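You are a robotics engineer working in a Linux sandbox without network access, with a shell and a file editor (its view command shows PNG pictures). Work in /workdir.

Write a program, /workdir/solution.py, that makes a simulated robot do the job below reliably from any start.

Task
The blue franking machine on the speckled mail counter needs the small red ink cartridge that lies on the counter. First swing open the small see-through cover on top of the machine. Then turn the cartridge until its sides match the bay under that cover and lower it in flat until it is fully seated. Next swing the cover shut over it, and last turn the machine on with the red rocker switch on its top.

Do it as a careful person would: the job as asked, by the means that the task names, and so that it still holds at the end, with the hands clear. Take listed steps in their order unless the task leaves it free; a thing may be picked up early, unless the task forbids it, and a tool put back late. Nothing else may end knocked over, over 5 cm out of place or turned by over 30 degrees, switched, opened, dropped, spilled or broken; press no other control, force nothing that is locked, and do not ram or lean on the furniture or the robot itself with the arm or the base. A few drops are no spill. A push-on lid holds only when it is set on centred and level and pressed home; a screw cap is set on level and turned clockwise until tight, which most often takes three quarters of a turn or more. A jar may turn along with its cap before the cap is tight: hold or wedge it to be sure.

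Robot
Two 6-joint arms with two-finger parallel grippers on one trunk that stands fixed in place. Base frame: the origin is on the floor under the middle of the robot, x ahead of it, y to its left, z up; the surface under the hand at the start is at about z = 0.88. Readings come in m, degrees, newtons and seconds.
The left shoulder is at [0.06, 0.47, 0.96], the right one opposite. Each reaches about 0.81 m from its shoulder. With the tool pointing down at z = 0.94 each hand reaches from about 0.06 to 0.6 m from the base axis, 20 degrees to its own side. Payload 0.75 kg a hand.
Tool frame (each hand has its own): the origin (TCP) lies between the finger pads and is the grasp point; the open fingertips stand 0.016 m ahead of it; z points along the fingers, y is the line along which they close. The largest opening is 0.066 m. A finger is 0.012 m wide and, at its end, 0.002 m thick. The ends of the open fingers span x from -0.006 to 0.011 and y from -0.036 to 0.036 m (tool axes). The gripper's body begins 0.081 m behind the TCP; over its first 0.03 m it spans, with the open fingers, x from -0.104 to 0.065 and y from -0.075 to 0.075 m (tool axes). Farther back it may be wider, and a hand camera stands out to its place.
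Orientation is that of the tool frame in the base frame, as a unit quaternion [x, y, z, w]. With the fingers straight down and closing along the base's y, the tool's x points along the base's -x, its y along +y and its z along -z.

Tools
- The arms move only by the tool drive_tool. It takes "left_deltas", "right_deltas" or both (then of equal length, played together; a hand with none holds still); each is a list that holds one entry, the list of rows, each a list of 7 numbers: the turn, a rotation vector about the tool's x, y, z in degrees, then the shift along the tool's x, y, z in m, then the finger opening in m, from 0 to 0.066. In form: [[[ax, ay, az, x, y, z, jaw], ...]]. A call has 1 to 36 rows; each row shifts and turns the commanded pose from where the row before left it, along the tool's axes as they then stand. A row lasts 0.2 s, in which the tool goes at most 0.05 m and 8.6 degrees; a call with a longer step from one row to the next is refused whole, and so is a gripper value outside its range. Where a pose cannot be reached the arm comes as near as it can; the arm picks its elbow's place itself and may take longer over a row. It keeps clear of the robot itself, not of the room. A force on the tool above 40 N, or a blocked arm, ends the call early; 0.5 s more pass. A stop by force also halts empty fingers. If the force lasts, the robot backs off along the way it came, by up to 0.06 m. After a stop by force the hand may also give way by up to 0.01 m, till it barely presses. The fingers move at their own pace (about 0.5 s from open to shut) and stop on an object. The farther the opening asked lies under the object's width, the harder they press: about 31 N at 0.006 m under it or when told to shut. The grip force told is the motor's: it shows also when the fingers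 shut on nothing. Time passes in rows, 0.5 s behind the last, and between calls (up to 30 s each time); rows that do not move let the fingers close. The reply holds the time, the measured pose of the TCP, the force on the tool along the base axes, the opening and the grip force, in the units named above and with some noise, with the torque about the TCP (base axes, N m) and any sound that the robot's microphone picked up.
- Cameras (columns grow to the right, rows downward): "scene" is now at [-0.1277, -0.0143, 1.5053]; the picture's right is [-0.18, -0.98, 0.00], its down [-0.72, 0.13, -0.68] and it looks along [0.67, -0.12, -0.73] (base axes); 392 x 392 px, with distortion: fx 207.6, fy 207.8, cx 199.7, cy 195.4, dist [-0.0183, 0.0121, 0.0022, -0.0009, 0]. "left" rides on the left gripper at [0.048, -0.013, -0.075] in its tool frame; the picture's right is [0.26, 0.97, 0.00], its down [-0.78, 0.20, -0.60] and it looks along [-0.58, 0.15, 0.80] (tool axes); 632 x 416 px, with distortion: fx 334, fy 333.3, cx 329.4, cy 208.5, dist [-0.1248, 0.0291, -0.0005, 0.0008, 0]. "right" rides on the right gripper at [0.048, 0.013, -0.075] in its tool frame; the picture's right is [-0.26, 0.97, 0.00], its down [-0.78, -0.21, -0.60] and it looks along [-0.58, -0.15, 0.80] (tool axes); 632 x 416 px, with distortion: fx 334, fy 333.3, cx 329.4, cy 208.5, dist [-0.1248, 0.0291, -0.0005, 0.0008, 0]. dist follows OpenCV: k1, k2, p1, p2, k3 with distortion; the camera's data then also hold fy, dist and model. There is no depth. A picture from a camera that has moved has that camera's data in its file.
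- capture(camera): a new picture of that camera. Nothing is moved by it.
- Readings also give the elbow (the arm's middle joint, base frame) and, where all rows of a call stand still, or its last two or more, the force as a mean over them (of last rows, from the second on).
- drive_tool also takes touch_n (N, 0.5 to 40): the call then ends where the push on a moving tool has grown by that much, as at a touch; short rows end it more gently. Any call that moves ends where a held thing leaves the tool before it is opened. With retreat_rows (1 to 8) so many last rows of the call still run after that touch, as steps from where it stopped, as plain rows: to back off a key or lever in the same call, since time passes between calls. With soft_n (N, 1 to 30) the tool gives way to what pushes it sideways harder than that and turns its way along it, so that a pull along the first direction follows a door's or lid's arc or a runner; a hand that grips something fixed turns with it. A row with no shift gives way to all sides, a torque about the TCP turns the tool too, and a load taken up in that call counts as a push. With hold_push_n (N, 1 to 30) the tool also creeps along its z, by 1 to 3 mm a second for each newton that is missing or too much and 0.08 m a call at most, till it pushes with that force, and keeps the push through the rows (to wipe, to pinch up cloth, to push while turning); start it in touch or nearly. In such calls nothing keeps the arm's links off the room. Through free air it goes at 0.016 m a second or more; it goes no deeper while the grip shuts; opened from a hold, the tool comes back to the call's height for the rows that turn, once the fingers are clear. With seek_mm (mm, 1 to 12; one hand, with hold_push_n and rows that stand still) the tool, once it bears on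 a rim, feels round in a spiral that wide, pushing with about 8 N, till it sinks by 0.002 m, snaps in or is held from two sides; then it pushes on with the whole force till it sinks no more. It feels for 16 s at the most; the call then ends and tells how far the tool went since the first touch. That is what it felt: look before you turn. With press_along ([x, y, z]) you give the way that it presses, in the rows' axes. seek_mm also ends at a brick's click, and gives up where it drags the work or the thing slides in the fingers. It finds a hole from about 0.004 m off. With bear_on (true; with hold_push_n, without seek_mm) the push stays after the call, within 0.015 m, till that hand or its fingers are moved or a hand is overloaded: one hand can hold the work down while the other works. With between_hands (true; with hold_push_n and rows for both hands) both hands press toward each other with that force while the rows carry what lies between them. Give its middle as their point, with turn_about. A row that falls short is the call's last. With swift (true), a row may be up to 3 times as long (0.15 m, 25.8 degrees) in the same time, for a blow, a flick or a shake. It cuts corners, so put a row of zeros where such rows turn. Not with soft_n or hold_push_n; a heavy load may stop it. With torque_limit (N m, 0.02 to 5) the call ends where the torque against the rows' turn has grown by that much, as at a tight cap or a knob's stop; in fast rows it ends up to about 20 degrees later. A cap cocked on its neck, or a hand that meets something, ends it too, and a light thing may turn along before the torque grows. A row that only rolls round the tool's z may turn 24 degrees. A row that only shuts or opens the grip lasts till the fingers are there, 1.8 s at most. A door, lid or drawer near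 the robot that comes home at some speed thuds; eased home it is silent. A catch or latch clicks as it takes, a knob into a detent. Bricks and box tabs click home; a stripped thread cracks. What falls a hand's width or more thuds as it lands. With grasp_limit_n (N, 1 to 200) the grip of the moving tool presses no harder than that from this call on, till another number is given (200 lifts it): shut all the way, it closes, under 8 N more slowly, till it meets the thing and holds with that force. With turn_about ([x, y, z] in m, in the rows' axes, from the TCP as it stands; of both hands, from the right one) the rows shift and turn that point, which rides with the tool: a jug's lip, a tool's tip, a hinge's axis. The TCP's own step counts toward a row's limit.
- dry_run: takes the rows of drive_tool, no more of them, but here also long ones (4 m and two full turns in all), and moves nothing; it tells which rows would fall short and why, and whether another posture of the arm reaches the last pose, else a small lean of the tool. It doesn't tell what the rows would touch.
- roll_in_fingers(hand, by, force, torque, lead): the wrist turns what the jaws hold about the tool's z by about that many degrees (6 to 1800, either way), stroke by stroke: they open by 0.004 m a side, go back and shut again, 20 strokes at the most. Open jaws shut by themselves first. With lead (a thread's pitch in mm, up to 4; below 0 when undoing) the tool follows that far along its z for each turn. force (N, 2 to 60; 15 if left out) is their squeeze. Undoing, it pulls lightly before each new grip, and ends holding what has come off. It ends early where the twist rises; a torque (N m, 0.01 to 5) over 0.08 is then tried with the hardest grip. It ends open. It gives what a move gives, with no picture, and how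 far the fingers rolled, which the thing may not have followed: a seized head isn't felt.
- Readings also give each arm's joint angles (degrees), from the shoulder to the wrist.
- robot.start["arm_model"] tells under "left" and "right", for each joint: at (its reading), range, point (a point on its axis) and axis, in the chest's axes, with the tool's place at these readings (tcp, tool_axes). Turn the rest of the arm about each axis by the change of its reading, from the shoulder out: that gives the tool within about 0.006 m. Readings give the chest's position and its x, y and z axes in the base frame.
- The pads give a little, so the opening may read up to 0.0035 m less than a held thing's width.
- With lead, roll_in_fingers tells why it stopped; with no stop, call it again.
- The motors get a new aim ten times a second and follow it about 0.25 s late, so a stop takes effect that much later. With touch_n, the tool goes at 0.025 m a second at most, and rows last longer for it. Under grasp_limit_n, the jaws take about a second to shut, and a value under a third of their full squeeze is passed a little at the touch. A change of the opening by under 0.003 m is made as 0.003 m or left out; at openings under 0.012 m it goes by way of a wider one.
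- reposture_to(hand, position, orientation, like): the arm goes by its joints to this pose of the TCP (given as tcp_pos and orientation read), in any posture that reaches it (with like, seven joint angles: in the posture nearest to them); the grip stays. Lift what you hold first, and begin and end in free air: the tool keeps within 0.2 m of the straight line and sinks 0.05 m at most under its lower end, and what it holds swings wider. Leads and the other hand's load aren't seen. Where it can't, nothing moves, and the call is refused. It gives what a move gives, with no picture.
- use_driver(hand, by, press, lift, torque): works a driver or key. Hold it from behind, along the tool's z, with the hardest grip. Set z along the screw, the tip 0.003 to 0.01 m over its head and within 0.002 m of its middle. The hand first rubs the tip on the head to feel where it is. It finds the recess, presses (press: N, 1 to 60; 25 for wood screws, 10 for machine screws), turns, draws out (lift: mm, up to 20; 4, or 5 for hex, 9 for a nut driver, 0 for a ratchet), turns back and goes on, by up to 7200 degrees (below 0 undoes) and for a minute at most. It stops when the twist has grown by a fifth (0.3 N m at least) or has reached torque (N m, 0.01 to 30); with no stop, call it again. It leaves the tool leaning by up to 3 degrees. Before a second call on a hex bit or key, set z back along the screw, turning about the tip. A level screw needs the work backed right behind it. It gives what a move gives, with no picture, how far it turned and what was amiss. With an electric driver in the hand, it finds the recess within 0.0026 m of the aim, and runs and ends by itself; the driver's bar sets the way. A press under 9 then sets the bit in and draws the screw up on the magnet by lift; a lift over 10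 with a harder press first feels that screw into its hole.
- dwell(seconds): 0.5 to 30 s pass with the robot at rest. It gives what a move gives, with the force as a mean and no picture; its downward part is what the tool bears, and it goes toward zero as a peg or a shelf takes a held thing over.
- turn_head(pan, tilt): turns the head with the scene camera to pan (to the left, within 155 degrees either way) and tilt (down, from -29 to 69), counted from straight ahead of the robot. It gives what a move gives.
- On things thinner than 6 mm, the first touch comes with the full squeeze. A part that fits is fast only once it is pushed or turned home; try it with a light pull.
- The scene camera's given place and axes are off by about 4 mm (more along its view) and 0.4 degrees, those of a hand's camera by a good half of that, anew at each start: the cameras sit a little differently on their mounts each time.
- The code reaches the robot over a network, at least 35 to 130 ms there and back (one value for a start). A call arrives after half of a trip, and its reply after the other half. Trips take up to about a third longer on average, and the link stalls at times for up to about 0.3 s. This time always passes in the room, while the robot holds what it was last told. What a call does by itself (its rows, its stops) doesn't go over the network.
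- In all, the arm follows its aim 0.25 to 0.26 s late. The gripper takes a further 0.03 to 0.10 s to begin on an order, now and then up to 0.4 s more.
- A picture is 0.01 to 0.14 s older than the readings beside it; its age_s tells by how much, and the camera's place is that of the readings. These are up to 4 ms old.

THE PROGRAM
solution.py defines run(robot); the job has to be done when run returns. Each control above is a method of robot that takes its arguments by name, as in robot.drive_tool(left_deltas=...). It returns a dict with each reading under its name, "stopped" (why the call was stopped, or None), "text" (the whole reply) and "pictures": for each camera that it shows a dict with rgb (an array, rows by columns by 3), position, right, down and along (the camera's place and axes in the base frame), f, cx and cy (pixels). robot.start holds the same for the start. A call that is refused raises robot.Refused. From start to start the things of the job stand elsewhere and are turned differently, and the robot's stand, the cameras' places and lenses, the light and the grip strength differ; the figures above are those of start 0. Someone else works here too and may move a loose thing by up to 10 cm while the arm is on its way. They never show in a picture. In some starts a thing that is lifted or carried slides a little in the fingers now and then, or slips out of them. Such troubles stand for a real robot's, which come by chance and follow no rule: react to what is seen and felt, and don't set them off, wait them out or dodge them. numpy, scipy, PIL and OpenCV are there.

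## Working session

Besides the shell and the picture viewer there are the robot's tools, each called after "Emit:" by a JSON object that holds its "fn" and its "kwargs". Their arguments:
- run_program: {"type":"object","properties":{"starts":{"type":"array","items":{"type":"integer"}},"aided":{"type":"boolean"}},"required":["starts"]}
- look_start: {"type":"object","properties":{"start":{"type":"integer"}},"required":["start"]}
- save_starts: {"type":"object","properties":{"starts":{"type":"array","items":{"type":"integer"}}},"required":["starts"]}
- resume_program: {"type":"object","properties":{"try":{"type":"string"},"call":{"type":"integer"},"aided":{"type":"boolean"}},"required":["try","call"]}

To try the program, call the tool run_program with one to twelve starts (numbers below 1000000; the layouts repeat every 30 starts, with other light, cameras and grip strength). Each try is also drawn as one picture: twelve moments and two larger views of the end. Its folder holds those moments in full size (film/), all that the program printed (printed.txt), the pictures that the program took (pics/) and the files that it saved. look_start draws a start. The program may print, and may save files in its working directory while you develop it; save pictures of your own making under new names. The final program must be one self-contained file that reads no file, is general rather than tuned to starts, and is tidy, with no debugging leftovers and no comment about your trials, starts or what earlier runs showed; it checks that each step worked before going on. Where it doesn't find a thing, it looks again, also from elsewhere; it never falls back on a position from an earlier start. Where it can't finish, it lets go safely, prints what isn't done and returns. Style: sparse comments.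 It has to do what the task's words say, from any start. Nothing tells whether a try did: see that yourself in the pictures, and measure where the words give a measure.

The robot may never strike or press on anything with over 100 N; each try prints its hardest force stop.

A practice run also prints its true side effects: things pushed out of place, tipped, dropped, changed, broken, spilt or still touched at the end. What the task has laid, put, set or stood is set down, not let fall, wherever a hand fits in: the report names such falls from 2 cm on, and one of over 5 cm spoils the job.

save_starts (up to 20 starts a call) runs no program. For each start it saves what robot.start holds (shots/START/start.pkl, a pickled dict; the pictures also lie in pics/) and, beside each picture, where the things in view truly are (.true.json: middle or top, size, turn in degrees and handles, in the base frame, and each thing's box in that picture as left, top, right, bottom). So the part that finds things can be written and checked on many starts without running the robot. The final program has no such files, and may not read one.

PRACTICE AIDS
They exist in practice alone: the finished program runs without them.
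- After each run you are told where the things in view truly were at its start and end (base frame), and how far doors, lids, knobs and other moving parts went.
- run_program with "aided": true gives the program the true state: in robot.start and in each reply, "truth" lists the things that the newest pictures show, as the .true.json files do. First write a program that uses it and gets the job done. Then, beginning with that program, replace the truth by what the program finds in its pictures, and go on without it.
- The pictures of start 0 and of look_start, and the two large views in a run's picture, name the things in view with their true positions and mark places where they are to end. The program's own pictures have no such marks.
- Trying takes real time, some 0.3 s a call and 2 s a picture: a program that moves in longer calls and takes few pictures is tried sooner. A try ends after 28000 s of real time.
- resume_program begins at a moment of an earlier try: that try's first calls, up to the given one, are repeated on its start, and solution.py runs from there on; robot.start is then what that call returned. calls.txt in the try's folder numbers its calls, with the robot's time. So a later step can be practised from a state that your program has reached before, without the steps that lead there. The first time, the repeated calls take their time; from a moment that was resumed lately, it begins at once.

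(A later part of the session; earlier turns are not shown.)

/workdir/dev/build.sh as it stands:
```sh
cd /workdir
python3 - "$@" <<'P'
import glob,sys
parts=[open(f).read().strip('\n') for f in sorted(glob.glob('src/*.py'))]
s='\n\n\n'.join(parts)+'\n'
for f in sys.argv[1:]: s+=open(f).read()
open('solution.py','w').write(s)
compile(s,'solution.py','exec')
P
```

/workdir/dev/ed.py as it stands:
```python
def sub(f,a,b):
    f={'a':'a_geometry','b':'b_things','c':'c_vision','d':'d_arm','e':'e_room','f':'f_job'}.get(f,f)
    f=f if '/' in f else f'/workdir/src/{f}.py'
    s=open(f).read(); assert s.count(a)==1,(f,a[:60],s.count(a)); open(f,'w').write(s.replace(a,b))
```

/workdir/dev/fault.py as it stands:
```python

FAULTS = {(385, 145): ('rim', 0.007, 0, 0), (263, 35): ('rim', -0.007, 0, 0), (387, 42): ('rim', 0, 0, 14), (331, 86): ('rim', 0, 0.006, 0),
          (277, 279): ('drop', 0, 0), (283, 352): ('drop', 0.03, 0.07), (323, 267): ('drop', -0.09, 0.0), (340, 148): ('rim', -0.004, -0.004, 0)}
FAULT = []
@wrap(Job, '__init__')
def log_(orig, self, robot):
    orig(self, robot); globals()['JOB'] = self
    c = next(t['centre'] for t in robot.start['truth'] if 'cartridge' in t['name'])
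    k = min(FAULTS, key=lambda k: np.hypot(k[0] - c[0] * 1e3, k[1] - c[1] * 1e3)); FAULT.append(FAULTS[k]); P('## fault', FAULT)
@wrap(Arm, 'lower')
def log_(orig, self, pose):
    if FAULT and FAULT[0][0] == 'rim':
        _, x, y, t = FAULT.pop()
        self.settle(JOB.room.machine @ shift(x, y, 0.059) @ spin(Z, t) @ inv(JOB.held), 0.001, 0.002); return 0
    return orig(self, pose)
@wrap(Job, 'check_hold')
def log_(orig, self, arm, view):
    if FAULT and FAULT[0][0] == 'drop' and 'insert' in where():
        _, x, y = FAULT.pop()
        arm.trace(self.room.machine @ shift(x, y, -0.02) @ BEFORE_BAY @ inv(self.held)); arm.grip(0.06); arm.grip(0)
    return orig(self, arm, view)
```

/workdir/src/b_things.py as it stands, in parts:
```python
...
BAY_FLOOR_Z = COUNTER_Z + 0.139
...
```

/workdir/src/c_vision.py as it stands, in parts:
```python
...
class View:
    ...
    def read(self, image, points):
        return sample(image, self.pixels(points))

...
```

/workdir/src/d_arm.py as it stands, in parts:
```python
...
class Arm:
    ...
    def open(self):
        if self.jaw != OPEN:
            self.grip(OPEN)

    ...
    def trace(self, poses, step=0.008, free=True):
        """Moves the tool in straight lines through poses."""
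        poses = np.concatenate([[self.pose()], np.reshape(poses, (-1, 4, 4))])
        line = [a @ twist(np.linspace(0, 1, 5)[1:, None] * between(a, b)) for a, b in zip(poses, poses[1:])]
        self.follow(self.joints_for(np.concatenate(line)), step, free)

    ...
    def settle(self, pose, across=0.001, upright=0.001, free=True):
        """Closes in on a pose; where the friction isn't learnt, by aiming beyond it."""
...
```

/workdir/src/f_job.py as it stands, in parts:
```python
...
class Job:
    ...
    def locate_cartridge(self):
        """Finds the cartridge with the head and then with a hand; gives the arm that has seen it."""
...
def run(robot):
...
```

View /workdir/dev/m.png

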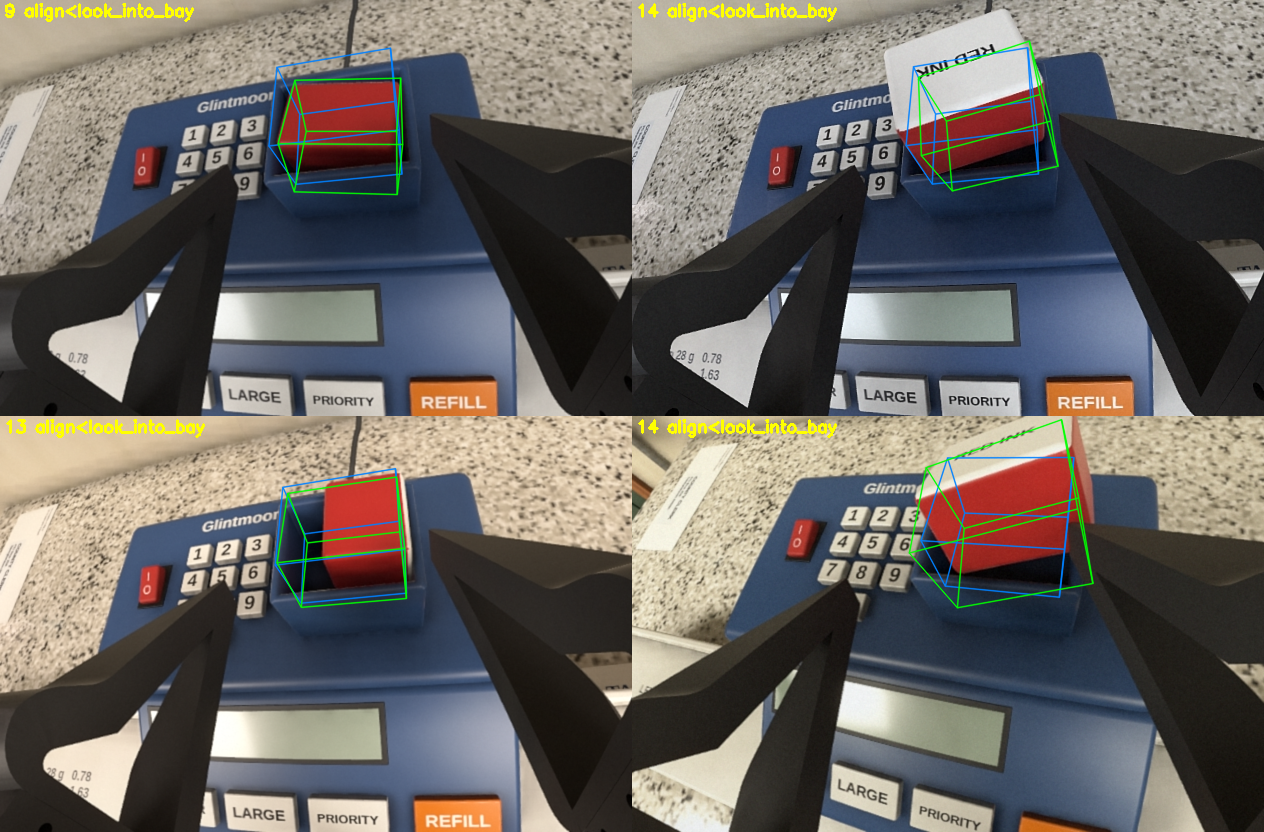

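```bash
cd /workdir && grep -h -B3 -A1 "left the tool\|slipped" runs/0{09,10,11,12,13}*/trace.txt | grep -v "^--" | cut -c1-150 | head -70; echo; sed -n 64,100p runs/014_start2/trace.txt | cut -c1-150; sed -n 72,86p runs/014_start29/trace.txt | cut -c1-150
```

```text
 40   86 C[8] 0.86 sur 0.4 [0.2 0.2 0.1] [-0.  -0.   0.2] pick<load_cartridge
 40   86    cart right [403.9  39.4 896.5] yaw -89.6 up 1.00 true [0.398, 0.046, 0.896] -87.0
 41   89    trace miss [-0.2  0.5  0.5] [-0.1 -0.1  0.2] pick
 43   93 !! stopped drive_tool stopped in row 6 (right hand): the held thing left the tool; the commanded pose is now the measured one
 43   93 ## TROUBLE the right arm stopped: stopped in row 6 (right hand): the held thing left the tool; the commanded pose is now the measured one @ s
 45   96    trace miss [ 0.1 -0.5 -5.3] [-0.6 -0.1 -0.2] recover
 46   78 M[10] 205 sur 0.4 [-0.   0.1 -0. ] [0.3 0.2 0.3] cov 100.0 sw -12.0 align<insert
 46   78 C[10] 0.77 sur 5.5 [ 0.6  3.4 -0. ] [ -2.6   0.9 -12.3] check_hold<insert
 46   78    hold True tip [-1.5 -0.7 18.8] pitch 53 head -0 cam top w 0.0469
 47   81 !! stopped drive_tool stopped in row 6 (right hand): the held thing left the tool; the commanded pose is now the measured one
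 47   81 .. heard: thud
 47   81 ## TROUBLE the right arm stopped: stopped in row 6 (right hand): the held thing left the tool; the commanded pose is now the measured one @ s
 49   84    trace miss [ 0.   0.8 -1. ] [ 0.2 -0.2  0. ] recover
 24   53    trace miss [-0.5  1.2 -2.8] [ 0.3 -0.1 -0.2] F [1.3, -0.2, -8.8] [-0.38, -0.24, 0.05] bend 73 settle
 26   56    width 0.0389
 26   56 SET [343.3  50.  896.5] up 1.0 pitch 0 head -90 cam low [ 55.7  33.8  69.    4.4  78.  -34.2]
 27   59 !! stopped drive_tool stopped in row 9 (left hand): the held thing left the tool; the commanded pose is now the measured one
 27   59 ## TROUBLE the left arm stopped in row 9 (left hand): the held thing left the tool; the commanded pose is now the measured one @ send<follow
 27   59    F [-0.4, 1.6, 0.5] [0.06, -0.06, 0.0] q [ 55.4  26.   67.9   4.6  82.1 -43.2]
 68  141    cart right [334.4  88.4 896.4] yaw -64.2 up 1.00 true [0.332, 0.092, 0.896] -63.0
 69  144    trace miss [-1.1  1.3 -1. ] [ 0.5 -0.1  0.5] F [-6.5, -17.6, 3.1] [-0.24, 0.01, -0.32] bend 67 settle
 71  147    width 0.047
 72  149 !! stopped drive_tool stopped in row 4 (right hand): the held thing left the tool; the commanded pose is now the measured one
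 72  149 ## TROUBLE the right arm stopped in row 4 (right hand): the held thing left the tool; the commanded pose is now the measured one @ send<follo
 72  149    F [-1.1, -4.1, -0.8] [0.28, 0.06, 0.23] q [  68.5   25.6   78.4  -50.3   44.9 -105.5]
 40   70 C[9] 0.86 sur 0.1 [ 0.1 -0.1 -0.1] [-0.  -0.   0.1] pick<load_cartridge
 40   70    cart right [ 400.2 -199.2  896.5] yaw 89.6 up 1.00 true [0.402, -0.204, 0.896] -88.0
 41   73    trace miss [-0.   0.7  0. ] [-0.1 -0.1 -0.4] F [-6.3, -5.4, 4.6] [-0.19, -0.1, -0.31] bend 114 settle
 43   77 !! stopped drive_tool stopped in row 6 (right hand): the held thing left the tool; the commanded pose is now the measured one
 43   77 ## TROUBLE the right arm stopped in row 6 (right hand): the held thing left the tool; the commanded pose is now the measured one @ send<follo
 43   77    F [0.1, -2.0, -0.7] [0.09, -0.06, 0.2] q [ 57.7   5.5 122.9 -74.4  42.2 -70.5]

 62  108 STANCE the bay right pitch 60 head 8 cam top roll 0 bend 84
 64  110 M[14] 172 sur 0.3 [-0.  -0.  -0.1] [-0.7  0.2  0.5] cov 100.0 sw -12.0 align<look_into_bay
 64  110 C[14] 0.35 sur 6.1 [-6.3 -0.1  5.5] [ 2.  -4.9 15.8] look_into_bay<seat
 64  110 ## TROUBLE the cartridge is not seated @ load_cartridge
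 65  112    trace miss [-1.2  0.2 -1.2] [-0.2 -0.1 -0.2] F [9.9, 3.4, -2.2] [0.17, -0.28, 0.28] bend 84 recover
 67  113 M[15] 260 sur 0.4 [-0.  -0.1  0.2] [ 0.8  0.3 -0.4] cov 100.0 sw -12.0 visit_machine<stance
 67  113 STANCE the bay right pitch 60 head 8 cam top roll 0 bend 84
 69  114 M[16] 166 sur 0.2 [ 0.  -0.  -0.1] [-0.5  0.1  0.5] cov 100.0 sw -12.0 align<look_into_bay
 69  114 C[16] 0.33 sur 5.8 [-6.4 -0.2  5.5] [ 2.  -4.7 15.4] look_into_bay<seat
 75  126 C[17] 0.67 sur 0.2 [-1.9  1.3 -2.2] [ 0.5 -0.2 -0.1] survey<locate_cartridge
 75  126 C[17] 0.61 sur 1.5 [-5.3  2.2  0.4] [0.7 3.5 7. ] survey<locate_cartridge
 77  128 C[18] 0.61 sur 6.6 [-5.6  0.9 -1.6] [-2.2 12.7 14.8] survey<locate_cartridge
 77  128 C[18] 0.80 sur 1.3 [-0.8  5.3 -0.6] [4.6 1.9 5.6] survey<locate_cartridge
 77  128    cart right [ 610.  -231.2 1072.2] yaw -75.2 up 1.00 true [0.604, -0.23, 1.072] 104.0
 77  128 PICK right pitch 52 head 15 cam low span 0.048 [ 25.   15.4  80.1 -11.7  35.   22.3]
 79  133 C[19] 0.75 sur 0.2 [ 1.5  1.8 -2. ] [ 1.1 -1.1  1.4] pick<restage
 79  133 C[19] 0.73 sur 0.2 [ 0.8 -1.9 -1.7] [1.5 0.9 1.7] pick<restage
 79  133    cart right [ 618.  -230.6 1064.1] yaw -60.8 up 0.96 true [0.604, -0.23, 1.072] 104.0
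 79  133 ## TROUBLE the cartridge can no longer be taken this way @ pick<restage
 80  135    trace miss [0.3 0.3 3.6] [-0.1 -0.4 -0.4] F [0.5, -0.5, -9.1] [0.12, -0.39, 0.05] bend 72 recover
 82  137 C[20] 0.59 sur 2.0 [-4.   1.8 -0.8] [-0.6  5.8  8.5] survey<locate_cartridge
 82  137 C[20] 0.71 sur 3.8 [-5.9  5.3 10.5] [ 4.6 -1.3  6.7] survey<locate_cartridge
 82  137 C[20] 0.07 sur 0.4 [ 0.3 -3.5  1.1] [-3.2 -0.3  0.6] survey<locate_cartridge
 82  137 C[20] 0.06 sur 12.4 [ 4.3 24.6 -3. ] [-6.6  3.3 10.4] survey<locate_cartridge
 84  140 C[21] 0.61 sur 7.2 [-6.1  5.  -3.4] [ 0.2 12.4 15.3] survey<locate_cartridge
 84  140 C[21] 0.84 sur 0.6 [ 3.5 -1.1 -2.9] [-3.2  0.9 -2.5] survey<locate_cartridge
 84  140    cart right [ 609.8 -231.9 1072.2] yaw -76.1 up 1.00 true [0.604, -0.23, 1.072] 104.0
 84  140 PICK right pitch 52 head 14 cam low span 0.048 [ 25.3  15.2  80.5 -13.8  34.6  24.7]
 86  145 C[22] 0.60 sur 0.7 [ 2.4 -1.5 -5.9] [0.4 1.9 0.2] pick<restage
 86  145 C[22] 0.70 sur 1.0 [1.1 1.5 6.6] [3.  2.6 0.9] pick<restage
 86  145 ## TROUBLE the cartridge is not where it was @ pick<restage
 87  148    trace miss [-0.1 -0.4  1.3] [-0.1 -0.1  0.1] F [3.9, 0.3, -6.9] [0.16, -0.4, 0.07] bend 73 recover
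 89  150 C[23] 0.63 sur 1.5 [-3.7 -0.8 -0.5] [-1.4  4.9  7.5] survey<locate_cartridge
 89  150 C[23] 0.80 sur 0.7 [ 2.1  3.8 -3.9] [1.  0.8 3.5] survey<locate_cartridge
 91  152 C[24] 0.85 sur 0.7 [ 0.3 -1.  -0.1] [-4.  -2.2  4.6] survey<locate_cartridge
 91  152 C[24] 0.55 sur 2.9 [ 3.4 -0.1 -0.6] [-2.4 11.5  6. ] survey<locate_cartridge
 91  152    cart right [ 610.8 -229.9 1071.4] yaw -76.0 up 1.00 true [0.604, -0.23, 1.072] 104.0
 73  130 ## TROUBLE the cartridge is not seated @ load_cartridge
 74  133    trace miss [ 0.3 -0.2  0.3] [-0.2 -0.3  0.1] F [14.0, 16.1, 2.0] [0.16, -0.26, 0.2] bend 48 recover
 76  134 M[15] 264 sur 0.1 [-0.  -0.   0.1] [ 0.3  0.9 -0.3] cov 100.0 sw -12.0 visit_machine<stance
 76  134 STANCE the bay right pitch 60 head 20 cam top roll 0 bend 46
 78  135 M[16] 189 sur 0.6 [ 0.1  0.1 -0.1] [-0.3 -1.   0.6] cov 100.0 sw -12.0 align<look_into_bay
 78  135 C[16] 0.03 sur 0.0 [-0.1 -0.4  0.1] [-0.2 -0.  -0.8] look_into_bay<seat
 84  152 C[17] 0.65 sur 3.3 [-1.  -0.6  8.2] [-5.4  9.   5.8] survey<locate_cartridge
 84  152 C[17] 1.00 sur 0.8 [-1.4  2.3  2.5] [3.2 2.3 4.6] survey<locate_cartridge
 84  152    cart right [ 605.4  -28.1 1068.1] yaw -81.9 up 0.94 true [0.608, -0.034, 1.071] -82.0
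 84  152 ## TROUBLE the cartridge is out of reach @ cheapest<restage
 85  156    trace miss [-1.1 -0.8  1. ] [-0.1  0.   0.2] F [15.0, 18.8, 7.7] [0.15, -0.23, 0.26] bend 48 recover
 87  158 C[18] 0.99 sur 0.8 [-1.2 -4.2  0.6] [-1.9 -2.9  4.6] survey<locate_cartridge
 87  158 C[18] 0.64 sur 0.8 [-1.  -2.3  3.4] [-2.8  3.4  3.3] survey<locate_cartridge
 87  158    cart right [ 605.1  -28.8 1068.2] yaw -81.6 up 0.94 true [0.608, -0.034, 1.071] -82.0
 87  158 ## TROUBLE the cartridge is out of reach @ cheapest<restage
```

```bash
cd /workdir && f=$(grep -l "tip \[-1.5 -0.7 18.8\]" runs/*/trace.txt); echo $f; grep -n "PICK\|hold\|width\|TROUBLE\|cart \|SET" $f | cut -c1-140 | head -40; echo; grep -H "hold .* tip" runs/0{09,10,11,12,13,14}*/trace.txt | python3 -c "
import sys,re,collections
import numpy as np
d=collections.OrderedDict()
for l in sys.stdin:
    m=re.match(r'runs/(\S+)/trace.txt:\s*(\d+)\s+(\d+)\s+hold (\w+) tip \[([^\]]*)\] pitch (\S+) head (\S+)',l)
    t=[float(x) for x in m[5].split()]; p=float(m[6])
    if 40<p<85 and abs(float(m[7]))<12: d.setdefault(m[1],[]).append('%s:%.0f/%.0f/%.0f%s'%(m[2],t[0],t[2],p,'' if m[4]=='True' else 'F'))
for k,v in d.items(): print(k.replace('_start','.'),*v)
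"
```

```text
runs/009_start25/trace.txt
13: 20   34    cart right [439.3   6.2 896.4] yaw 140.3 up 1.00 true [0.435, 0.0, 0.896] -39.0
14: 20   34 PICK right pitch 20 head 50 cam low span 0.048 [53.  40.8 60.2 -4.2 58.5  3.8]
17: 22   38    cart right [437.8   4.9 896.6] yaw 139.4 up 1.00 true [0.435, 0.0, 0.896] -39.0
20: 26   45    width 0.0469
21: 26   45 SET [ 407.5 -200.   896.5] up 1.0 pitch 20 head 0 cam low [ 45.3  12.6 106.8 -22.9  46.5  57.1]
22: 28   49 C[6] 0.69 sur 0.4 [-0.  -1.7  0.1] [-0.4 -0.6  1.4] check_hold<set_down
23: 28   49    hold True tip [ 6.3  0.6 -0.5] pitch 18 head 0 cam low w 0.0469
29: 37   61    cart right [ 408.9 -200.4  896.5] yaw 90.1 up 1.00 true [0.408, -0.203, 0.896] -88.0
30: 37   61 PICK right pitch 50 head 0 cam top span 0.048 [ 57.1   9.3 125.  -81.3  39.9 -62.4]
33: 39   68    cart right [ 411.3 -199.3  896.4] yaw 89.7 up 1.00 true [0.408, -0.203, 0.896] -88.0
35: 42   74    width 0.0469
38: 46   78 C[10] 0.77 sur 5.5 [ 0.6  3.4 -0. ] [ -2.6   0.9 -12.3] check_hold<insert
39: 46   78    hold True tip [-1.5 -0.7 18.8] pitch 53 head -0 cam top w 0.0469
42: 47   81 ## TROUBLE the right arm stopped: stopped in row 6 (right hand): the held thing left the tool; the commanded pose is now the mea
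50: 57   96    cart right [ 415.4 -229.8  896.6] yaw -93.5 up -1.00 true [0.413, -0.244, 0.896] -92.0
51: 57   96 PICK right pitch 70 head -3 cam low span 0.048 [  59.5   17.2  133.2 -110.9   59.4  153.1]
54: 59  105    cart right [ 416.6 -243.2  896.5] yaw -100.4 up -1.00 true [0.413, -0.244, 0.896] -92.0
57: 61  108    cart right [ 416.6 -243.2  896.5] yaw -101.0 up -1.00 true [0.413, -0.244, 0.896] -92.0
59: 64  113    width 0.0479
60: 64  113 SET [407.5 -50.  900. ] up 0.0 pitch 20 head 90 cam top [ 45.9  29.7  78.5  11.3  58.8 130.1]
61: 66  119 C[16] 1.00 sur 8.8 [-0.2 -1.1 -3.8] [-1.6  1.5 -0.4] check_hold<set_down
62: 66  119    hold True tip [ 4.5 -1.2 -5. ] pitch 109 head 4 cam top w 0.0479
68: 75  133    cart right [417.9 -58.9 900.1] yaw -178.4 up 0.00 true [0.408, -0.059, 0.9] -179.0
70: 79  146 ## TROUBLE the cartridge is not where it was @ look_again<restage
74: 84  158    cart right [409.8 -54.4 900. ] yaw -179.5 up 0.00 true [0.408, -0.059, 0.9] -179.0
77: 87  170    cart left [419.7 -58.6 900.2] yaw -172.3 up -0.00 true [0.408, -0.059, 0.9] -179.0
78: 87  170 PICK left pitch 30 head -82 cam top span 0.048 [ 50.3  43.2  58.   20.7  55.1 141. ]
81: 90  179    cart left [411.6 -58.8 900.1] yaw -174.0 up 0.00 true [0.408, -0.059, 0.9] -179.0
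84: 92  181    cart left [411.8 -58.1 900. ] yaw -174.5 up 0.00 true [0.408, -0.059, 0.9] -179.0
87: 94  183    cart left [412.1 -58.2 899.9] yaw -174.9 up 0.00 true [0.408, -0.059, 0.9] -179.0
91: 99  190    width 0.0469
92: 99  190 SET [ 407.5 -100.   896.5] up 1.0 pitch 60 head -15 cam low [ 71.6  49.9  60.3 -64.5  52.7  94.4]
93:101  196 C[24] 0.88 sur 1.0 [0.1 3.3 1. ] [-0.4  0.6  0.5] check_hold<set_down
94:101  196    hold True tip [ 4.1 -0.7  4.4] pitch 63 head -1 cam low w 0.0469
100:109  214    cart right [405.5 -99.9 896.5] yaw 71.9 up 1.00 true [0.401, -0.103, 0.896] 74.0
101:109  214 PICK right pitch 55 head -18 cam top span 0.048 [ 69.1  31.3  92.2 -66.   67.6 -61.5]
104:111  220    cart right [ 403.  -100.   896.5] yaw 71.9 up 1.00 true [0.401, -0.103, 0.896] 74.0
110:118  229    width 0.0469
113:122  234 C[28] 0.80 sur 1.8 [-0.5 -0.3 -0.6] [-0.6  0.8  5.8] check_hold<insert
114:122  234    hold True tip [-2.4 -0.8  0.7] pitch 55 head 1 cam top w 0.0469

009.13 52:-3/4/67 57:-3/4/67 63:-3/4/67 87:-3/3/68 95:-3/3/68 122:-3/3/67 129:-3/3/67 137:-3/4/67 173:-4/6/68 179:-4/6/68 183:-4/6/68 204:-4/6/65 207:-4/6/65 215:-4/6/65 240:-3/6/67 247:-3/6/67 255:-3/6/67 277:-2/6/68 284:-3/6/68 292:-3/6/68
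009.2 59:-2/2/50 63:-2/2/50
009.21 63:-4/4/52 67:-4/4/52
009.25 46:-2/19/53 101:4/4/63 122:-2/1/55 126:-2/1/55
009.6 55:-4/3/50 62:-4/6/53
009.7 62:-3/4/64 65:-4/4/65
010.13 59:-3/5/67 63:-3/5/67 71:-3/5/67 94:-2/4/68 99:-2/4/68 107:-3/4/67 132:-3/4/67 138:-3/5/68
010.25 70:-4/3/50 73:-4/3/50
011.0 53:-2/0/50 55:-2/0/50
011.13 51:-4/4/67 53:-4/4/67 63:-4/4/71 71:-4/4/73 83:-4/4/75 110:-3/4/70 112:-3/5/70
011.16 33:-4/2/59 35:-4/2/60
011.21 49:-3/4/50 51:-3/8/55
011.25 49:-3/4/49 51:-3/4/50
011.29 52:-3/4/68 54:-3/4/68
012.10 49:-3/5/50 51:-2/5/50
012.15 100:-4/4/57 102:-4/5/58
012.18 43:-3/6/50 45:-3/6/50
012.3 44:-2/5/50 46:-2/5/50
012.43 53:-3/4/70 55:-4/4/70
012.51 55:-3/6/50 57:-3/6/50
012.55 66:-3/7/56 68:-3/7/56
012.8 29:-3/4/55 31:-3/5/56
013.64 34:-4/3/50 36:-4/3/51
013.69 55:-4/3/55 57:-4/3/56
013.71 29:-4/6/47 31:-4/6/47
013.72 52:-2/4/50 54:-2/4/50
013.74 51:-4/4/50 53:-4/4/50
013.77 38:-4/10/47 40:-4/10/47
013.79 36:-3/4/58 38:-3/4/58
013.80 35:-2/7/45 37:-2/6/46
013.82 38:-5/6/50 40:-5/6/50
013.83 47:-3/3/50 49:-3/4/50
013.84 49:-4/10/55 51:-4/11/56
013.86 47:-4/6/52 49:-3/6/52
014.0 47:-2/3/50 49:-2/3/50
014.1 29:-3/7/48 31:-3/7/48
014.16 49:-4/6/68 51:-4/6/68
014.2 50:-1/6/50 52:-1/6/50
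014.29 49:-3/6/67 51:-3/6/67
014.5 51:-3/6/53 53:-3/6/54
014.7 77:-4/8/68 79:-4/8/69
```

```bash
cd /workdir/dev && python3 - <<'E'
from ed import sub
sub('f','''            arm = self.locate_cartridge()
            if arm is not self.loader and''','''            arm = self.locate_cartridge()
            if self.cartridge[Z, 3] > BAY_FLOOR_Z:
                bearable = np.inf
            if arm is not self.loader and''')
sub('f','arm.settle(self.room.machine @ run[1], 0.0012, 0.005)','arm.settle(self.room.machine @ run[1], 0.0012, 0.008)')
E
cd .. && python3 - <<'E'
import re
s=open('dev/fault.py').read()
s=s.replace("(385, 145): ('rim', 0.007, 0, 0)","(385, 145): ('rim', 0.002, 0, -12)").replace("(263, 35): ('rim', -0.007, 0, 0)","(263, 35): ('rim', 0, 0.002, 20)")
open('dev/fault.py','w').write(s)
E
sh dev/build.sh dev/log.py dev/fault.py && echo ok
```

```text
ok
```

Emit:
{"fn": "run_program", "kwargs": {"starts": [0,1,2], "aided": true}}

```text
start 0: the program ran to its end; ended at 168 s after 97 calls; force stops 0; side effects: none; picture: runs/015_start0/film.png
truly, at the start (base frame, m): franker ink cover middle [0.602, -0.23, 1.058], turned to -0.0 degrees (shut 0.0, open 100.0); franker ink cartridge middle [0.385, 0.145, 0.896], turned -24.0 degrees; franker ink bay top [0.606, -0.23, 1.019], turned -90.0 degrees; tax notice middle [0.45, -0.5, 0.88], its own corners [[0.307, -0.397, 0.881], [0.315, -0.613, 0.881], [0.593, -0.603, 0.88], [0.586, -0.387, 0.88]], 100% lying open; franking machine refill key middle [0.494, -0.27, 0.991], slid to -0.0 (shut 0.0, open 0.002); franking machine priority key middle [0.494, -0.22, 0.991], slid to -0.0 (shut 0.0, open 0.002); franking machine large key middle [0.494, -0.175, 0.991], slid to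 -0.0 (shut 0.0, open 0.002); franking machine letter key middle [0.494, -0.13, 0.991], slid to -0.0 (shut 0.0, open 0.002); outgoing post tray middle [0.43, -0.81, 0.905], turned -90.0 degrees
truly, at the end (base frame, m): franker ink cover middle [0.601, -0.23, 1.058], turned to -0.0 degrees (shut 0.0, open 100.0); franker ink cartridge middle [0.608, -0.228, 1.036], turned 90.0 degrees; franker ink bay top [0.605, -0.23, 1.019], turned -90.0 degrees; tax notice middle [0.45, -0.5, 0.88], its own corners [[0.307, -0.397, 0.881], [0.315, -0.613, 0.881], [0.593, -0.603, 0.88], [0.586, -0.387, 0.88]], 100% lying open; franking machine refill key middle [0.494, -0.27, 0.991], slid to -0.0 (shut 0.0, open 0.002); franking machine priority key middle [0.494, -0.22, 0.991], slid to -0.0 (shut 0.0, open 0.002); franking machine large key middle [0.494, -0.175, 0.991], slid to -0.0 (shut 0.0, open 0.002); franking machine letter key middle [0.494, -0.13, 0.991], slid to -0.0 (shut 0.0, open 0.002)
truly, parts that move: franker ink cover turns from 0 (shut) to 100 (open) degrees: -0 at the start, -0 to 100 on the way, -0 at the end; franking machine refill key slides from 0 (shut) to 2 (open) mm: -0 at the start, -0 to -0 on the way, -0 at the end; franking machine priority key slides from 0 (shut) to 2 (open) mm: -0 at the start, -0 to -0 on the way, -0 at the end; franking machine large key slides from 0 (shut) to 2 (open) mm: -0 at the start, -0 to -0 on the way, -0 at the end; franking machine letter key slides from 0 (shut) to 2 (open) mm: -0 at the start, -0 to -0 on the way, -0 at the end; second mail drawer slides from 0 (shut) to 390 (open) mm: 0 at the start, 0 to 0 on the way, 0 at the end; franking machine power switch turns from -12 (shut) to 12 (open) degrees: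 -12 at the start, -12 to 12 on the way, 12 at the end; franking machine zero key slides from 0 (shut) to 2 (open) mm: -0 at the start, -0 to -0 on the way, -0 at the end
  0    0 ## fault [('rim', 0.002, 0, -12)]

start 1: the program ran to its end; ended at 693 s after 511 calls; force stops 0; side effects: none; picture: runs/015_start1/film.png
truly, at the start (base frame, m): franker ink cover middle [0.552, -0.18, 1.058], turned to -0.0 degrees (shut 0.0, open 100.0); franker ink cartridge middle [0.263, 0.035, 0.896], turned -41.0 degrees; franker ink bay top [0.555, -0.18, 1.019], turned -90.0 degrees; tax notice middle [0.4, -0.45, 0.88], its own corners [[0.257, -0.347, 0.881], [0.265, -0.563, 0.881], [0.543, -0.553, 0.88], [0.536, -0.337, 0.88]], 100% lying open; franking machine refill key middle [0.444, -0.22, 0.991], slid to -0.0 (shut 0.0, open 0.002); franking machine priority key middle [0.444, -0.17, 0.991], slid to -0.0 (shut 0.0, open 0.002); outgoing post tray middle [0.38, -0.76, 0.905], turned -90.0 degrees; annual accounts middle [0.53, -0.76, 0.998], turned -90.0 degrees; franking machine large key middle [0.444, -0.125, 0.991], slid to -0.0 (shut 0.0, open 0.002); audit report middle [0.572, -0.76, 0.998], turned -90.0 degrees; franking machine letter key middle [0.444, -0.08, 0.991], slid to -0.0 (shut 0.0, open 0.002)
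truly, at the end (base frame, m): franker ink cover middle [0.587, -0.18, 1.088], turned to 100.0 degrees (shut 0.0, open 100.0); franker ink cartridge middle [0.554, -0.189, 1.043], turned -153.0 degrees; franker ink bay top [0.556, -0.18, 1.019], turned -90.0 degrees; tax notice middle [0.4, -0.45, 0.88], its own corners [[0.257, -0.347, 0.881], [0.265, -0.563, 0.881], [0.543, -0.553, 0.88], [0.536, -0.337, 0.88]], 100% lying open; franking machine refill key middle [0.444, -0.22, 0.991], slid to -0.0 (shut 0.0, open 0.002); franking machine priority key middle [0.444, -0.17, 0.991], slid to -0.0 (shut 0.0, open 0.002); outgoing post tray middle [0.38, -0.76, 0.905], turned -90.0 degrees; annual accounts middle [0.53, -0.76, 0.998], turned -90.0 degrees; franking machine large key middle [0.444, -0.125, 0.991], slid to -0.0 (shut 0.0, open 0.002); audit report middle [0.572, -0.76, 0.998], turned -90.0 degrees; franking machine letter key middle [0.444, -0.08, 0.991], slid to -0.0 (shut 0.0, open 0.002)
truly, parts that move: franker ink cover turns from 0 (shut) to 100 (open) degrees: -0 at the start, -0 to 100 on the way, 100 at the end; franking machine refill key slides from 0 (shut) to 2 (open) mm: -0 at the start, -0 to -0 on the way, -0 at the end; franking machine priority key slides from 0 (shut) to 2 (open) mm: -0 at the start, -0 to -0 on the way, -0 at the end; franking machine large key slides from 0 (shut) to 2 (open) mm: -0 at the start, -0 to -0 on the way, -0 at the end; franking machine letter key slides from 0 (shut) to 2 (open) mm: -0 at the start, -0 to -0 on the way, -0 at the end; second mail drawer slides from 0 (shut) to 390 (open) mm: 0 at the start, 0 to 0 on the way, 0 at the end; franking machine power switch turns from -12 (shut) to 12 (open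) degrees: -12 at the start, -12 to -12 on the way, -12 at the end; franking machine zero key slides from 0 (shut) to 2 (open) mm: -0 at the start, -0 to -0 on the way, -0 at the end
  0    0 ## fault [('rim', 0, 0.002, 20)]
 54   79 ## TROUBLE the cartridge is not seated @ load_cartridge
120  171 ## TROUBLE the ink cartridge is not in sight @ locate_cartridge<load_cartridge
164  231 ## TROUBLE the ink cartridge is not in sight @ locate_cartridge<load_cartridge
212  299 ## TROUBLE the ink cartridge is not in sight @ locate_cartridge<load_cartridge
252  355 ## TROUBLE the cartridge is out of reach @ cheapest<restage
301  414 ## TROUBLE the ink cartridge is not in sight @ locate_cartridge<load_cartridge
351  482 ## TROUBLE the ink cartridge is not in sight @ locate_cartridge<load_cartridge
393  538 ## TROUBLE the cartridge is out of reach @ cheapest<restage
450  611 ## TROUBLE the cartridge is out of reach @ cheapest<restage
455  620 ## TROUBLE the cartridge is out of reach @ cheapest<restage
460  628 ## TROUBLE the cartridge is out of reach @ cheapest<restage
509  687 ## TROUBLE the ink cartridge is not in sight @ locate_cartridge<load_cartridge
Not done: seat the cartridge, shut the cover, switch the machine on (the ink cartridge is not in sight).

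start 2: the program ran to its end; ended at 221 s after 130 calls; force stops 0; side effects: none; picture: runs/015_start2/film.png
truly, at the start (base frame, m): franker ink cover middle [0.602, -0.23, 1.058], turned to -0.0 degrees (shut 0.0, open 100.0); franker ink cartridge middle [0.387, 0.042, 0.896], turned 70.0 degrees; franker ink bay top [0.606, -0.23, 1.019], turned -90.0 degrees; tax notice middle [0.45, -0.5, 0.88], its own corners [[0.307, -0.397, 0.881], [0.314, -0.613, 0.881], [0.593, -0.603, 0.88], [0.586, -0.388, 0.88]], 100% lying open; franking machine refill key middle [0.494, -0.27, 0.991], slid to -0.0 (shut 0.0, open 0.002); franking machine priority key middle [0.494, -0.22, 0.991], slid to -0.0 (shut 0.0, open 0.002); franking machine large key middle [0.494, -0.175, 0.991], slid to -0.0 (shut 0.0, open 0.002); franking machine letter key middle [0.494, -0.13, 0.991], slid to -0.0 (shut 0.0, open 0.002); outgoing post tray middle [0.43, -0.81, 0.905], turned -90.0 degrees
truly, at the end (base frame, m): franker ink cover middle [0.602, -0.23, 1.058], turned to -0.0 degrees (shut 0.0, open 100.0); franker ink cartridge middle [0.606, -0.232, 1.036], turned 94.0 degrees; franker ink bay top [0.605, -0.23, 1.019], turned -90.0 degrees; tax notice middle [0.45, -0.5, 0.88], its own corners [[0.307, -0.397, 0.881], [0.314, -0.613, 0.881], [0.593, -0.603, 0.88], [0.586, -0.388, 0.88]], 100% lying open; franking machine refill key middle [0.494, -0.27, 0.991], slid to -0.0 (shut 0.0, open 0.002); franking machine priority key middle [0.494, -0.22, 0.991], slid to -0.0 (shut 0.0, open 0.002); franking machine large key middle [0.494, -0.175, 0.991], slid to -0.0 (shut 0.0, open 0.002); franking machine letter key middle [0.494, -0.13, 0.991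], slid to -0.0 (shut 0.0, open 0.002); outgoing post tray middle [0.43, -0.81, 0.905], turned -90.0 degrees
truly, parts that move: franker ink cover turns from 0 (shut) to 100 (open) degrees: -0 at the start, -0 to 100 on the way, -0 at the end; franking machine refill key slides from 0 (shut) to 2 (open) mm: -0 at the start, -0 to -0 on the way, -0 at the end; franking machine priority key slides from 0 (shut) to 2 (open) mm: -0 at the start, -0 to -0 on the way, -0 at the end; franking machine large key slides from 0 (shut) to 2 (open) mm: -0 at the start, -0 to -0 on the way, -0 at the end; franking machine letter key slides from 0 (shut) to 2 (open) mm: -0 at the start, -0 to -0 on the way, -0 at the end; second mail drawer slides from 0 (shut) to 390 (open) mm: 0 at the start, 0 to 0 on the way, 0 at the end; franking machine power switch turns from -12 (shut) to 12 (open) degrees: -12 at the start, -12 to 12 on the way, 12 at the end; franking machine zero key slides from 0 (shut) to 2 (open) mm: -0 at the start, -0 to -0 on the way, -0 at the end
  0    0 ## fault [('rim', 0, 0, 14)]
 73  118 ## TROUBLE the cartridge is not seated @ load_cartridge
```

```bash
cd /workdir && sed -n '/^ 3[0-9] /,/^ 57 /p' runs/015_start1/trace.txt | cut -c1-160 | head -40; echo; sed -n '/^ 5[0-9] /,/^ 8[0-9] /p' runs/015_start0/trace.txt | grep "look_into\|seat\|STANCE" | cut -c1-160;  sed -n '/^ 5[0-9] /,/^ 9[0-9] /p' runs/015_start2/trace.txt | grep "look_into\|seat\|STANCE\|PICK\|hold" | cut -c1-160
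```

```text
 30   54 M[6] 192 sur 0.3 [-0.   0.2  0. ] [-0.1 -0.1 -0.1] cov 100.0 sw -12.0 align<insert
 31   55    trace miss [ 0.3  0.2 -0.5] [ 0.1 -0.2  0. ] F [-10.1, -10.5, -8.3] [0.22, -0.27, 0.3] bend 75 align
 32   55 M[7] 195 sur 0.3 [-0.1  0.1 -0. ] [-0.   0.1 -0.2] cov 100.0 sw -12.0 align<insert
 32   55 C[7] 0.90 sur 1.3 [-0.1 -0.6 -0.8] [1.1 0.8 3.7] check_hold<insert
 32   55    hold True tip [-4.1 -0.9  3.9] pitch 49 head 1 cam top w 0.0469
 33   58    trace miss [ 0.8 -0.3 -0.1] [-0.2  0.  -0.1] F [-15.1, -10.9, -7.4] [-0.27, 0.15, -0.32] bend 63 insert
 34   58 B[8] 104 sur 4.8 [-0.1  0.5 -0. ] [-0.1  1.   1.2]
 34   58 C[8] 0.80 sur 0.0 [0.2 0.4 0.1] [-0.2  0.1 -0. ] check_hold<insert
 34   58    hold True tip [-3.9 -0.9  3.9] pitch 50 head 1 cam top w 0.0469
 35   60    trace miss [ 1.2 -0.5  0.1] [ 0.2  0.1 -0.1] F [-1.1, -1.4, 3.6] [-0.17, 0.17, -0.2] bend 64 settle
 36   60    trace miss [ 1.1 -0.1 -1.5] [ 0.2 -0.1 -0.2] F [-5.5, -6.1, -2.6] [0.13, -0.3, 0.27] bend 64 settle
 37   61    trace miss [ 0.6 -1.  -1.3] [-0.2 -0.1  0.1] F [-1.1, -2.7, -5.0] [0.12, -0.31, 0.27] bend 64 settle
 38   62    trace miss [-0.8  0.9 -1.4] [-0.1 -0.1 -0.2] F [7.2, 5.4, -1.2] [-0.2, 0.2, -0.21] bend 64 settle
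 39   65    trace miss [-1.4 -0.9  1.1] [ 0.1 -0.  -0.1] F [11.2, 9.3, 0.9] [-0.07, 0.04, -0.06] bend 72 settle
 40   65    trace miss [-0.8  0.1  2.5] [0.1 0.2 0.1] F [-17.7, -11.5, -4.6] [-0.18, 0.43, -0.2] bend 72 settle
 41   66    trace miss [-0.7  1.2  2.7] [0.1 0.2 0.2] F [-16.3, -7.7, -1.3] [-0.2, 0.17, -0.18] bend 72 settle
 42   67    trace miss [-0.7  1.7  2.4] [-0.   0.3 -0.1] F [-4.1, -0.6, 8.1] [-0.05, 0.35, -0.18] bend 72 settle
 43   68    trace miss [-1.1  2.2  1. ] [ 0.2  0.2 -0.1] F [-4.1, 3.2, 10.1] [-0.4, 0.4, -0.32] bend 72 settle
 45   72    trace miss [-0.5 -1.4  0.5] [-0.2  0.1  0.2] F [15.8, 10.3, 5.0] [0.29, -0.29, 0.17] bend 74 insert
 48   76 M[9] 263 sur 0.8 [0.3 0.  0.4] [-1.   0.6 -1.9] cov 100.0 sw -12.0 visit_machine<stance
 48   76 STANCE the bay right pitch 60 head 8 cam top roll 0 bend 85
 50   78 M[10] 162 sur 0.3 [-0.1  0.1 -0.1] [-0.7 -0.6  0.2] cov 100.0 sw -12.0 align<look_into_bay
 52   78 M[11] 188 sur 0.2 [-0.1  0.   0. ] [ 0.3  0.1 -0.3] cov 100.0 sw -12.0 align<look_into_bay
 54   79 M[12] 160 sur 1.2 [ 0.1  0.  -0. ] [-0.3  0.2  0.8] cov 100.0 sw -12.0 align<look_into_bay
 54   79 C[12] 0.55 sur 1.3 [ 0.3 -7.2  0.2] [-1.4 -2.3  1.6] look_into_bay<seat
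 54   79 ## TROUBLE the cartridge is not seated @ load_cartridge
 55   82    trace miss [0.3 1.4 0.3] [0.1 0.4 0. ] F [5.0, 2.9, -5.9] [0.21, -0.22, 0.35] bend 85 recover
 57   83 M[13] 262 sur 0.5 [ 0.  -0.1  0.1] [ 0.9  0.3 -0.4] cov 100.0 sw -12.0 visit_machine<stance

 60  116 STANCE the bay right pitch 60 head 8 cam top roll 0 bend 85
 62  117 M[13] 161 sur 0.2 [ 0.   0.1 -0.1] [-0.2 -0.3  0.3] cov 100.0 sw -12.0 align<look_into_bay
 64  118 M[14] 168 sur 0.1 [-0.   0.1  0. ] [-0.1  0.  -0. ] cov 100.0 sw -12.0 align<look_into_bay
 64  118 C[14] 1.00 sur 1.4 [-0.   0.4 -0.2] [ 4.2  2.  -1.2] look_into_bay<seat
 66  120 STANCE the cover right pitch 50 head 8 cam top roll 0 bend 44
 59  102 C[14] 0.90 sur 1.3 [-0.4  0.9 -0.3] [-3.3  0.9 -0.8] check_hold<insert
 59  102    hold True tip [ 0.2 -1.   8.3] pitch 51 head 1 cam top w 0.0472
 61  105 C[15] 0.84 sur 0.1 [-0.5  0.2  0.1] [-0.1  0.  -0.1] check_hold<insert
 61  105    hold True tip [ 0.3 -1.1  8.4] pitch 51 head 1 cam top w 0.0472
 69  116 STANCE the bay right pitch 60 head 8 cam top roll 0 bend 84
 71  118 M[17] 177 sur 0.3 [ 0.  -0.  -0.1] [-0.8  0.   0.5] cov 100.0 sw -12.0 align<look_into_bay
 73  118 M[18] 178 sur 0.1 [-0.  -0.1  0. ] [0.2 0.1 0.1] cov 100.0 sw -12.0 align<look_into_bay
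 73  118 C[18] 0.62 sur 14.4 [-6.5 19.6  8. ] [ 2.   5.1 18.2] look_into_bay<seat
 73  118 ## TROUBLE the cartridge is not seated @ load_cartridge
 76  122 STANCE the bay right pitch 60 head 8 cam top roll 0 bend 84
 78  123 M[20] 162 sur 0.3 [-0.   0.1 -0. ] [-0.7  0.2  0.4] cov 100.0 sw -12.0 align<look_into_bay
 78  123 C[20] 0.65 sur 15.7 [-7.1 20.5  7.8] [ 3.6 -5.4 17.9] look_into_bay<seat
 86  136 PICK right pitch 58 head 43 cam top span 0.048 [ 10.7  12.8  86.7  53.   36.9 120.7]
```

```bash
cd /workdir && sh dev/build.sh && awk 'length>120 {print FNR": "length": "$0}' solution.py; python3 - <<'E'
import ast,collections,re
s=open('/workdir/solution.py').read(); t=ast.parse(s)
names=collections.Counter(re.findall(r'[A-Za-z_]\w*',s))
defs=set()
for n in ast.walk(t):
    if isinstance(n,(ast.FunctionDef,ast.ClassDef)): defs.add(n.name)
    if isinstance(n,ast.Name) and isinstance(n.ctx,ast.Store): defs.add(n.id)
    if isinstance(n,ast.Attribute) and isinstance(n.ctx,ast.Store): defs.add(n.attr)
    if isinstance(n,ast.arg): defs.add(n.arg)
print([d for d in defs if names[d]<2])
for f in ast.walk(t):
    if isinstance(f,ast.FunctionDef):
        st={n.id for n in ast.walk(f) if isinstance(n,ast.Name) and isinstance(n.ctx,ast.Store)}|{a.arg for a in f.args.args}
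        ld={n.id for n in ast.walk(f) if isinstance(n,ast.Name) and isinstance(n.ctx,ast.Load)}
        u=st-ld-{'_','self'}
        if u: print(f.name,u)
E
grep -n "links(" solution.py
```

```text
227: 123:     here, outside, onward = (view.pixels(apply(pose, edges[:, 0] + 1e-4 * step)) for step in (0, edges[:, 1], edges[:, 2]))
320: 125:         return [(view.red, KEY_EDGES, 0.07, 1.5, np.where(flank_shows, 2.5, 0.8)), (view.red, DISPLAY_EDGES, 0.07, 1.5, 0.8)]
432: 121:     inside, outside = (np.nanpercentile(haze(view, machine, points), 30) for points in (back_wall, [*front_wall, *deck]))
605: 129:         rows = np.maximum(np.linalg.norm(moves[:, 3:], axis=1) / step, np.linalg.norm(moves[:, :3], axis=1) / min(7, 350 * step))
831: 131:             runs = places @ leaning(options[:, :1], arm.side * options[:, 1:2]) @ spin(Z, arm.side * options[:, 2:]) @ shift(-tips)
834: 122:         arm = self.arms[self.cheapest([weigh(arm)[1].min() + 0.5 * (arm is not self.busy) for arm in self.arms], what)[0]]
891: 134:             costs = self.room.cost(arm, self.room.machine @ places[:, None], BODY) + np.abs(spots - spots[0]) @ [10, 8, 0, 0.03, 0.02]
1024: 125:             places = ((shift(front + spots[:, 0], spots[:, 1], 0) @ spin(Z, spots[:, 2]))[:, None] @ faces).reshape(-1, 4, 4)
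1151: 140:         places = np.array([shift(-0.055, 0, 0.03), shift(-0.0295, 0, 0.029), *on_arc(angles, 0.054 - 8e-5 * angles), shift(-0.03, 0, 0.09)])
[]
121:def links(side, q):
131:    return links(side, q)[2]
```

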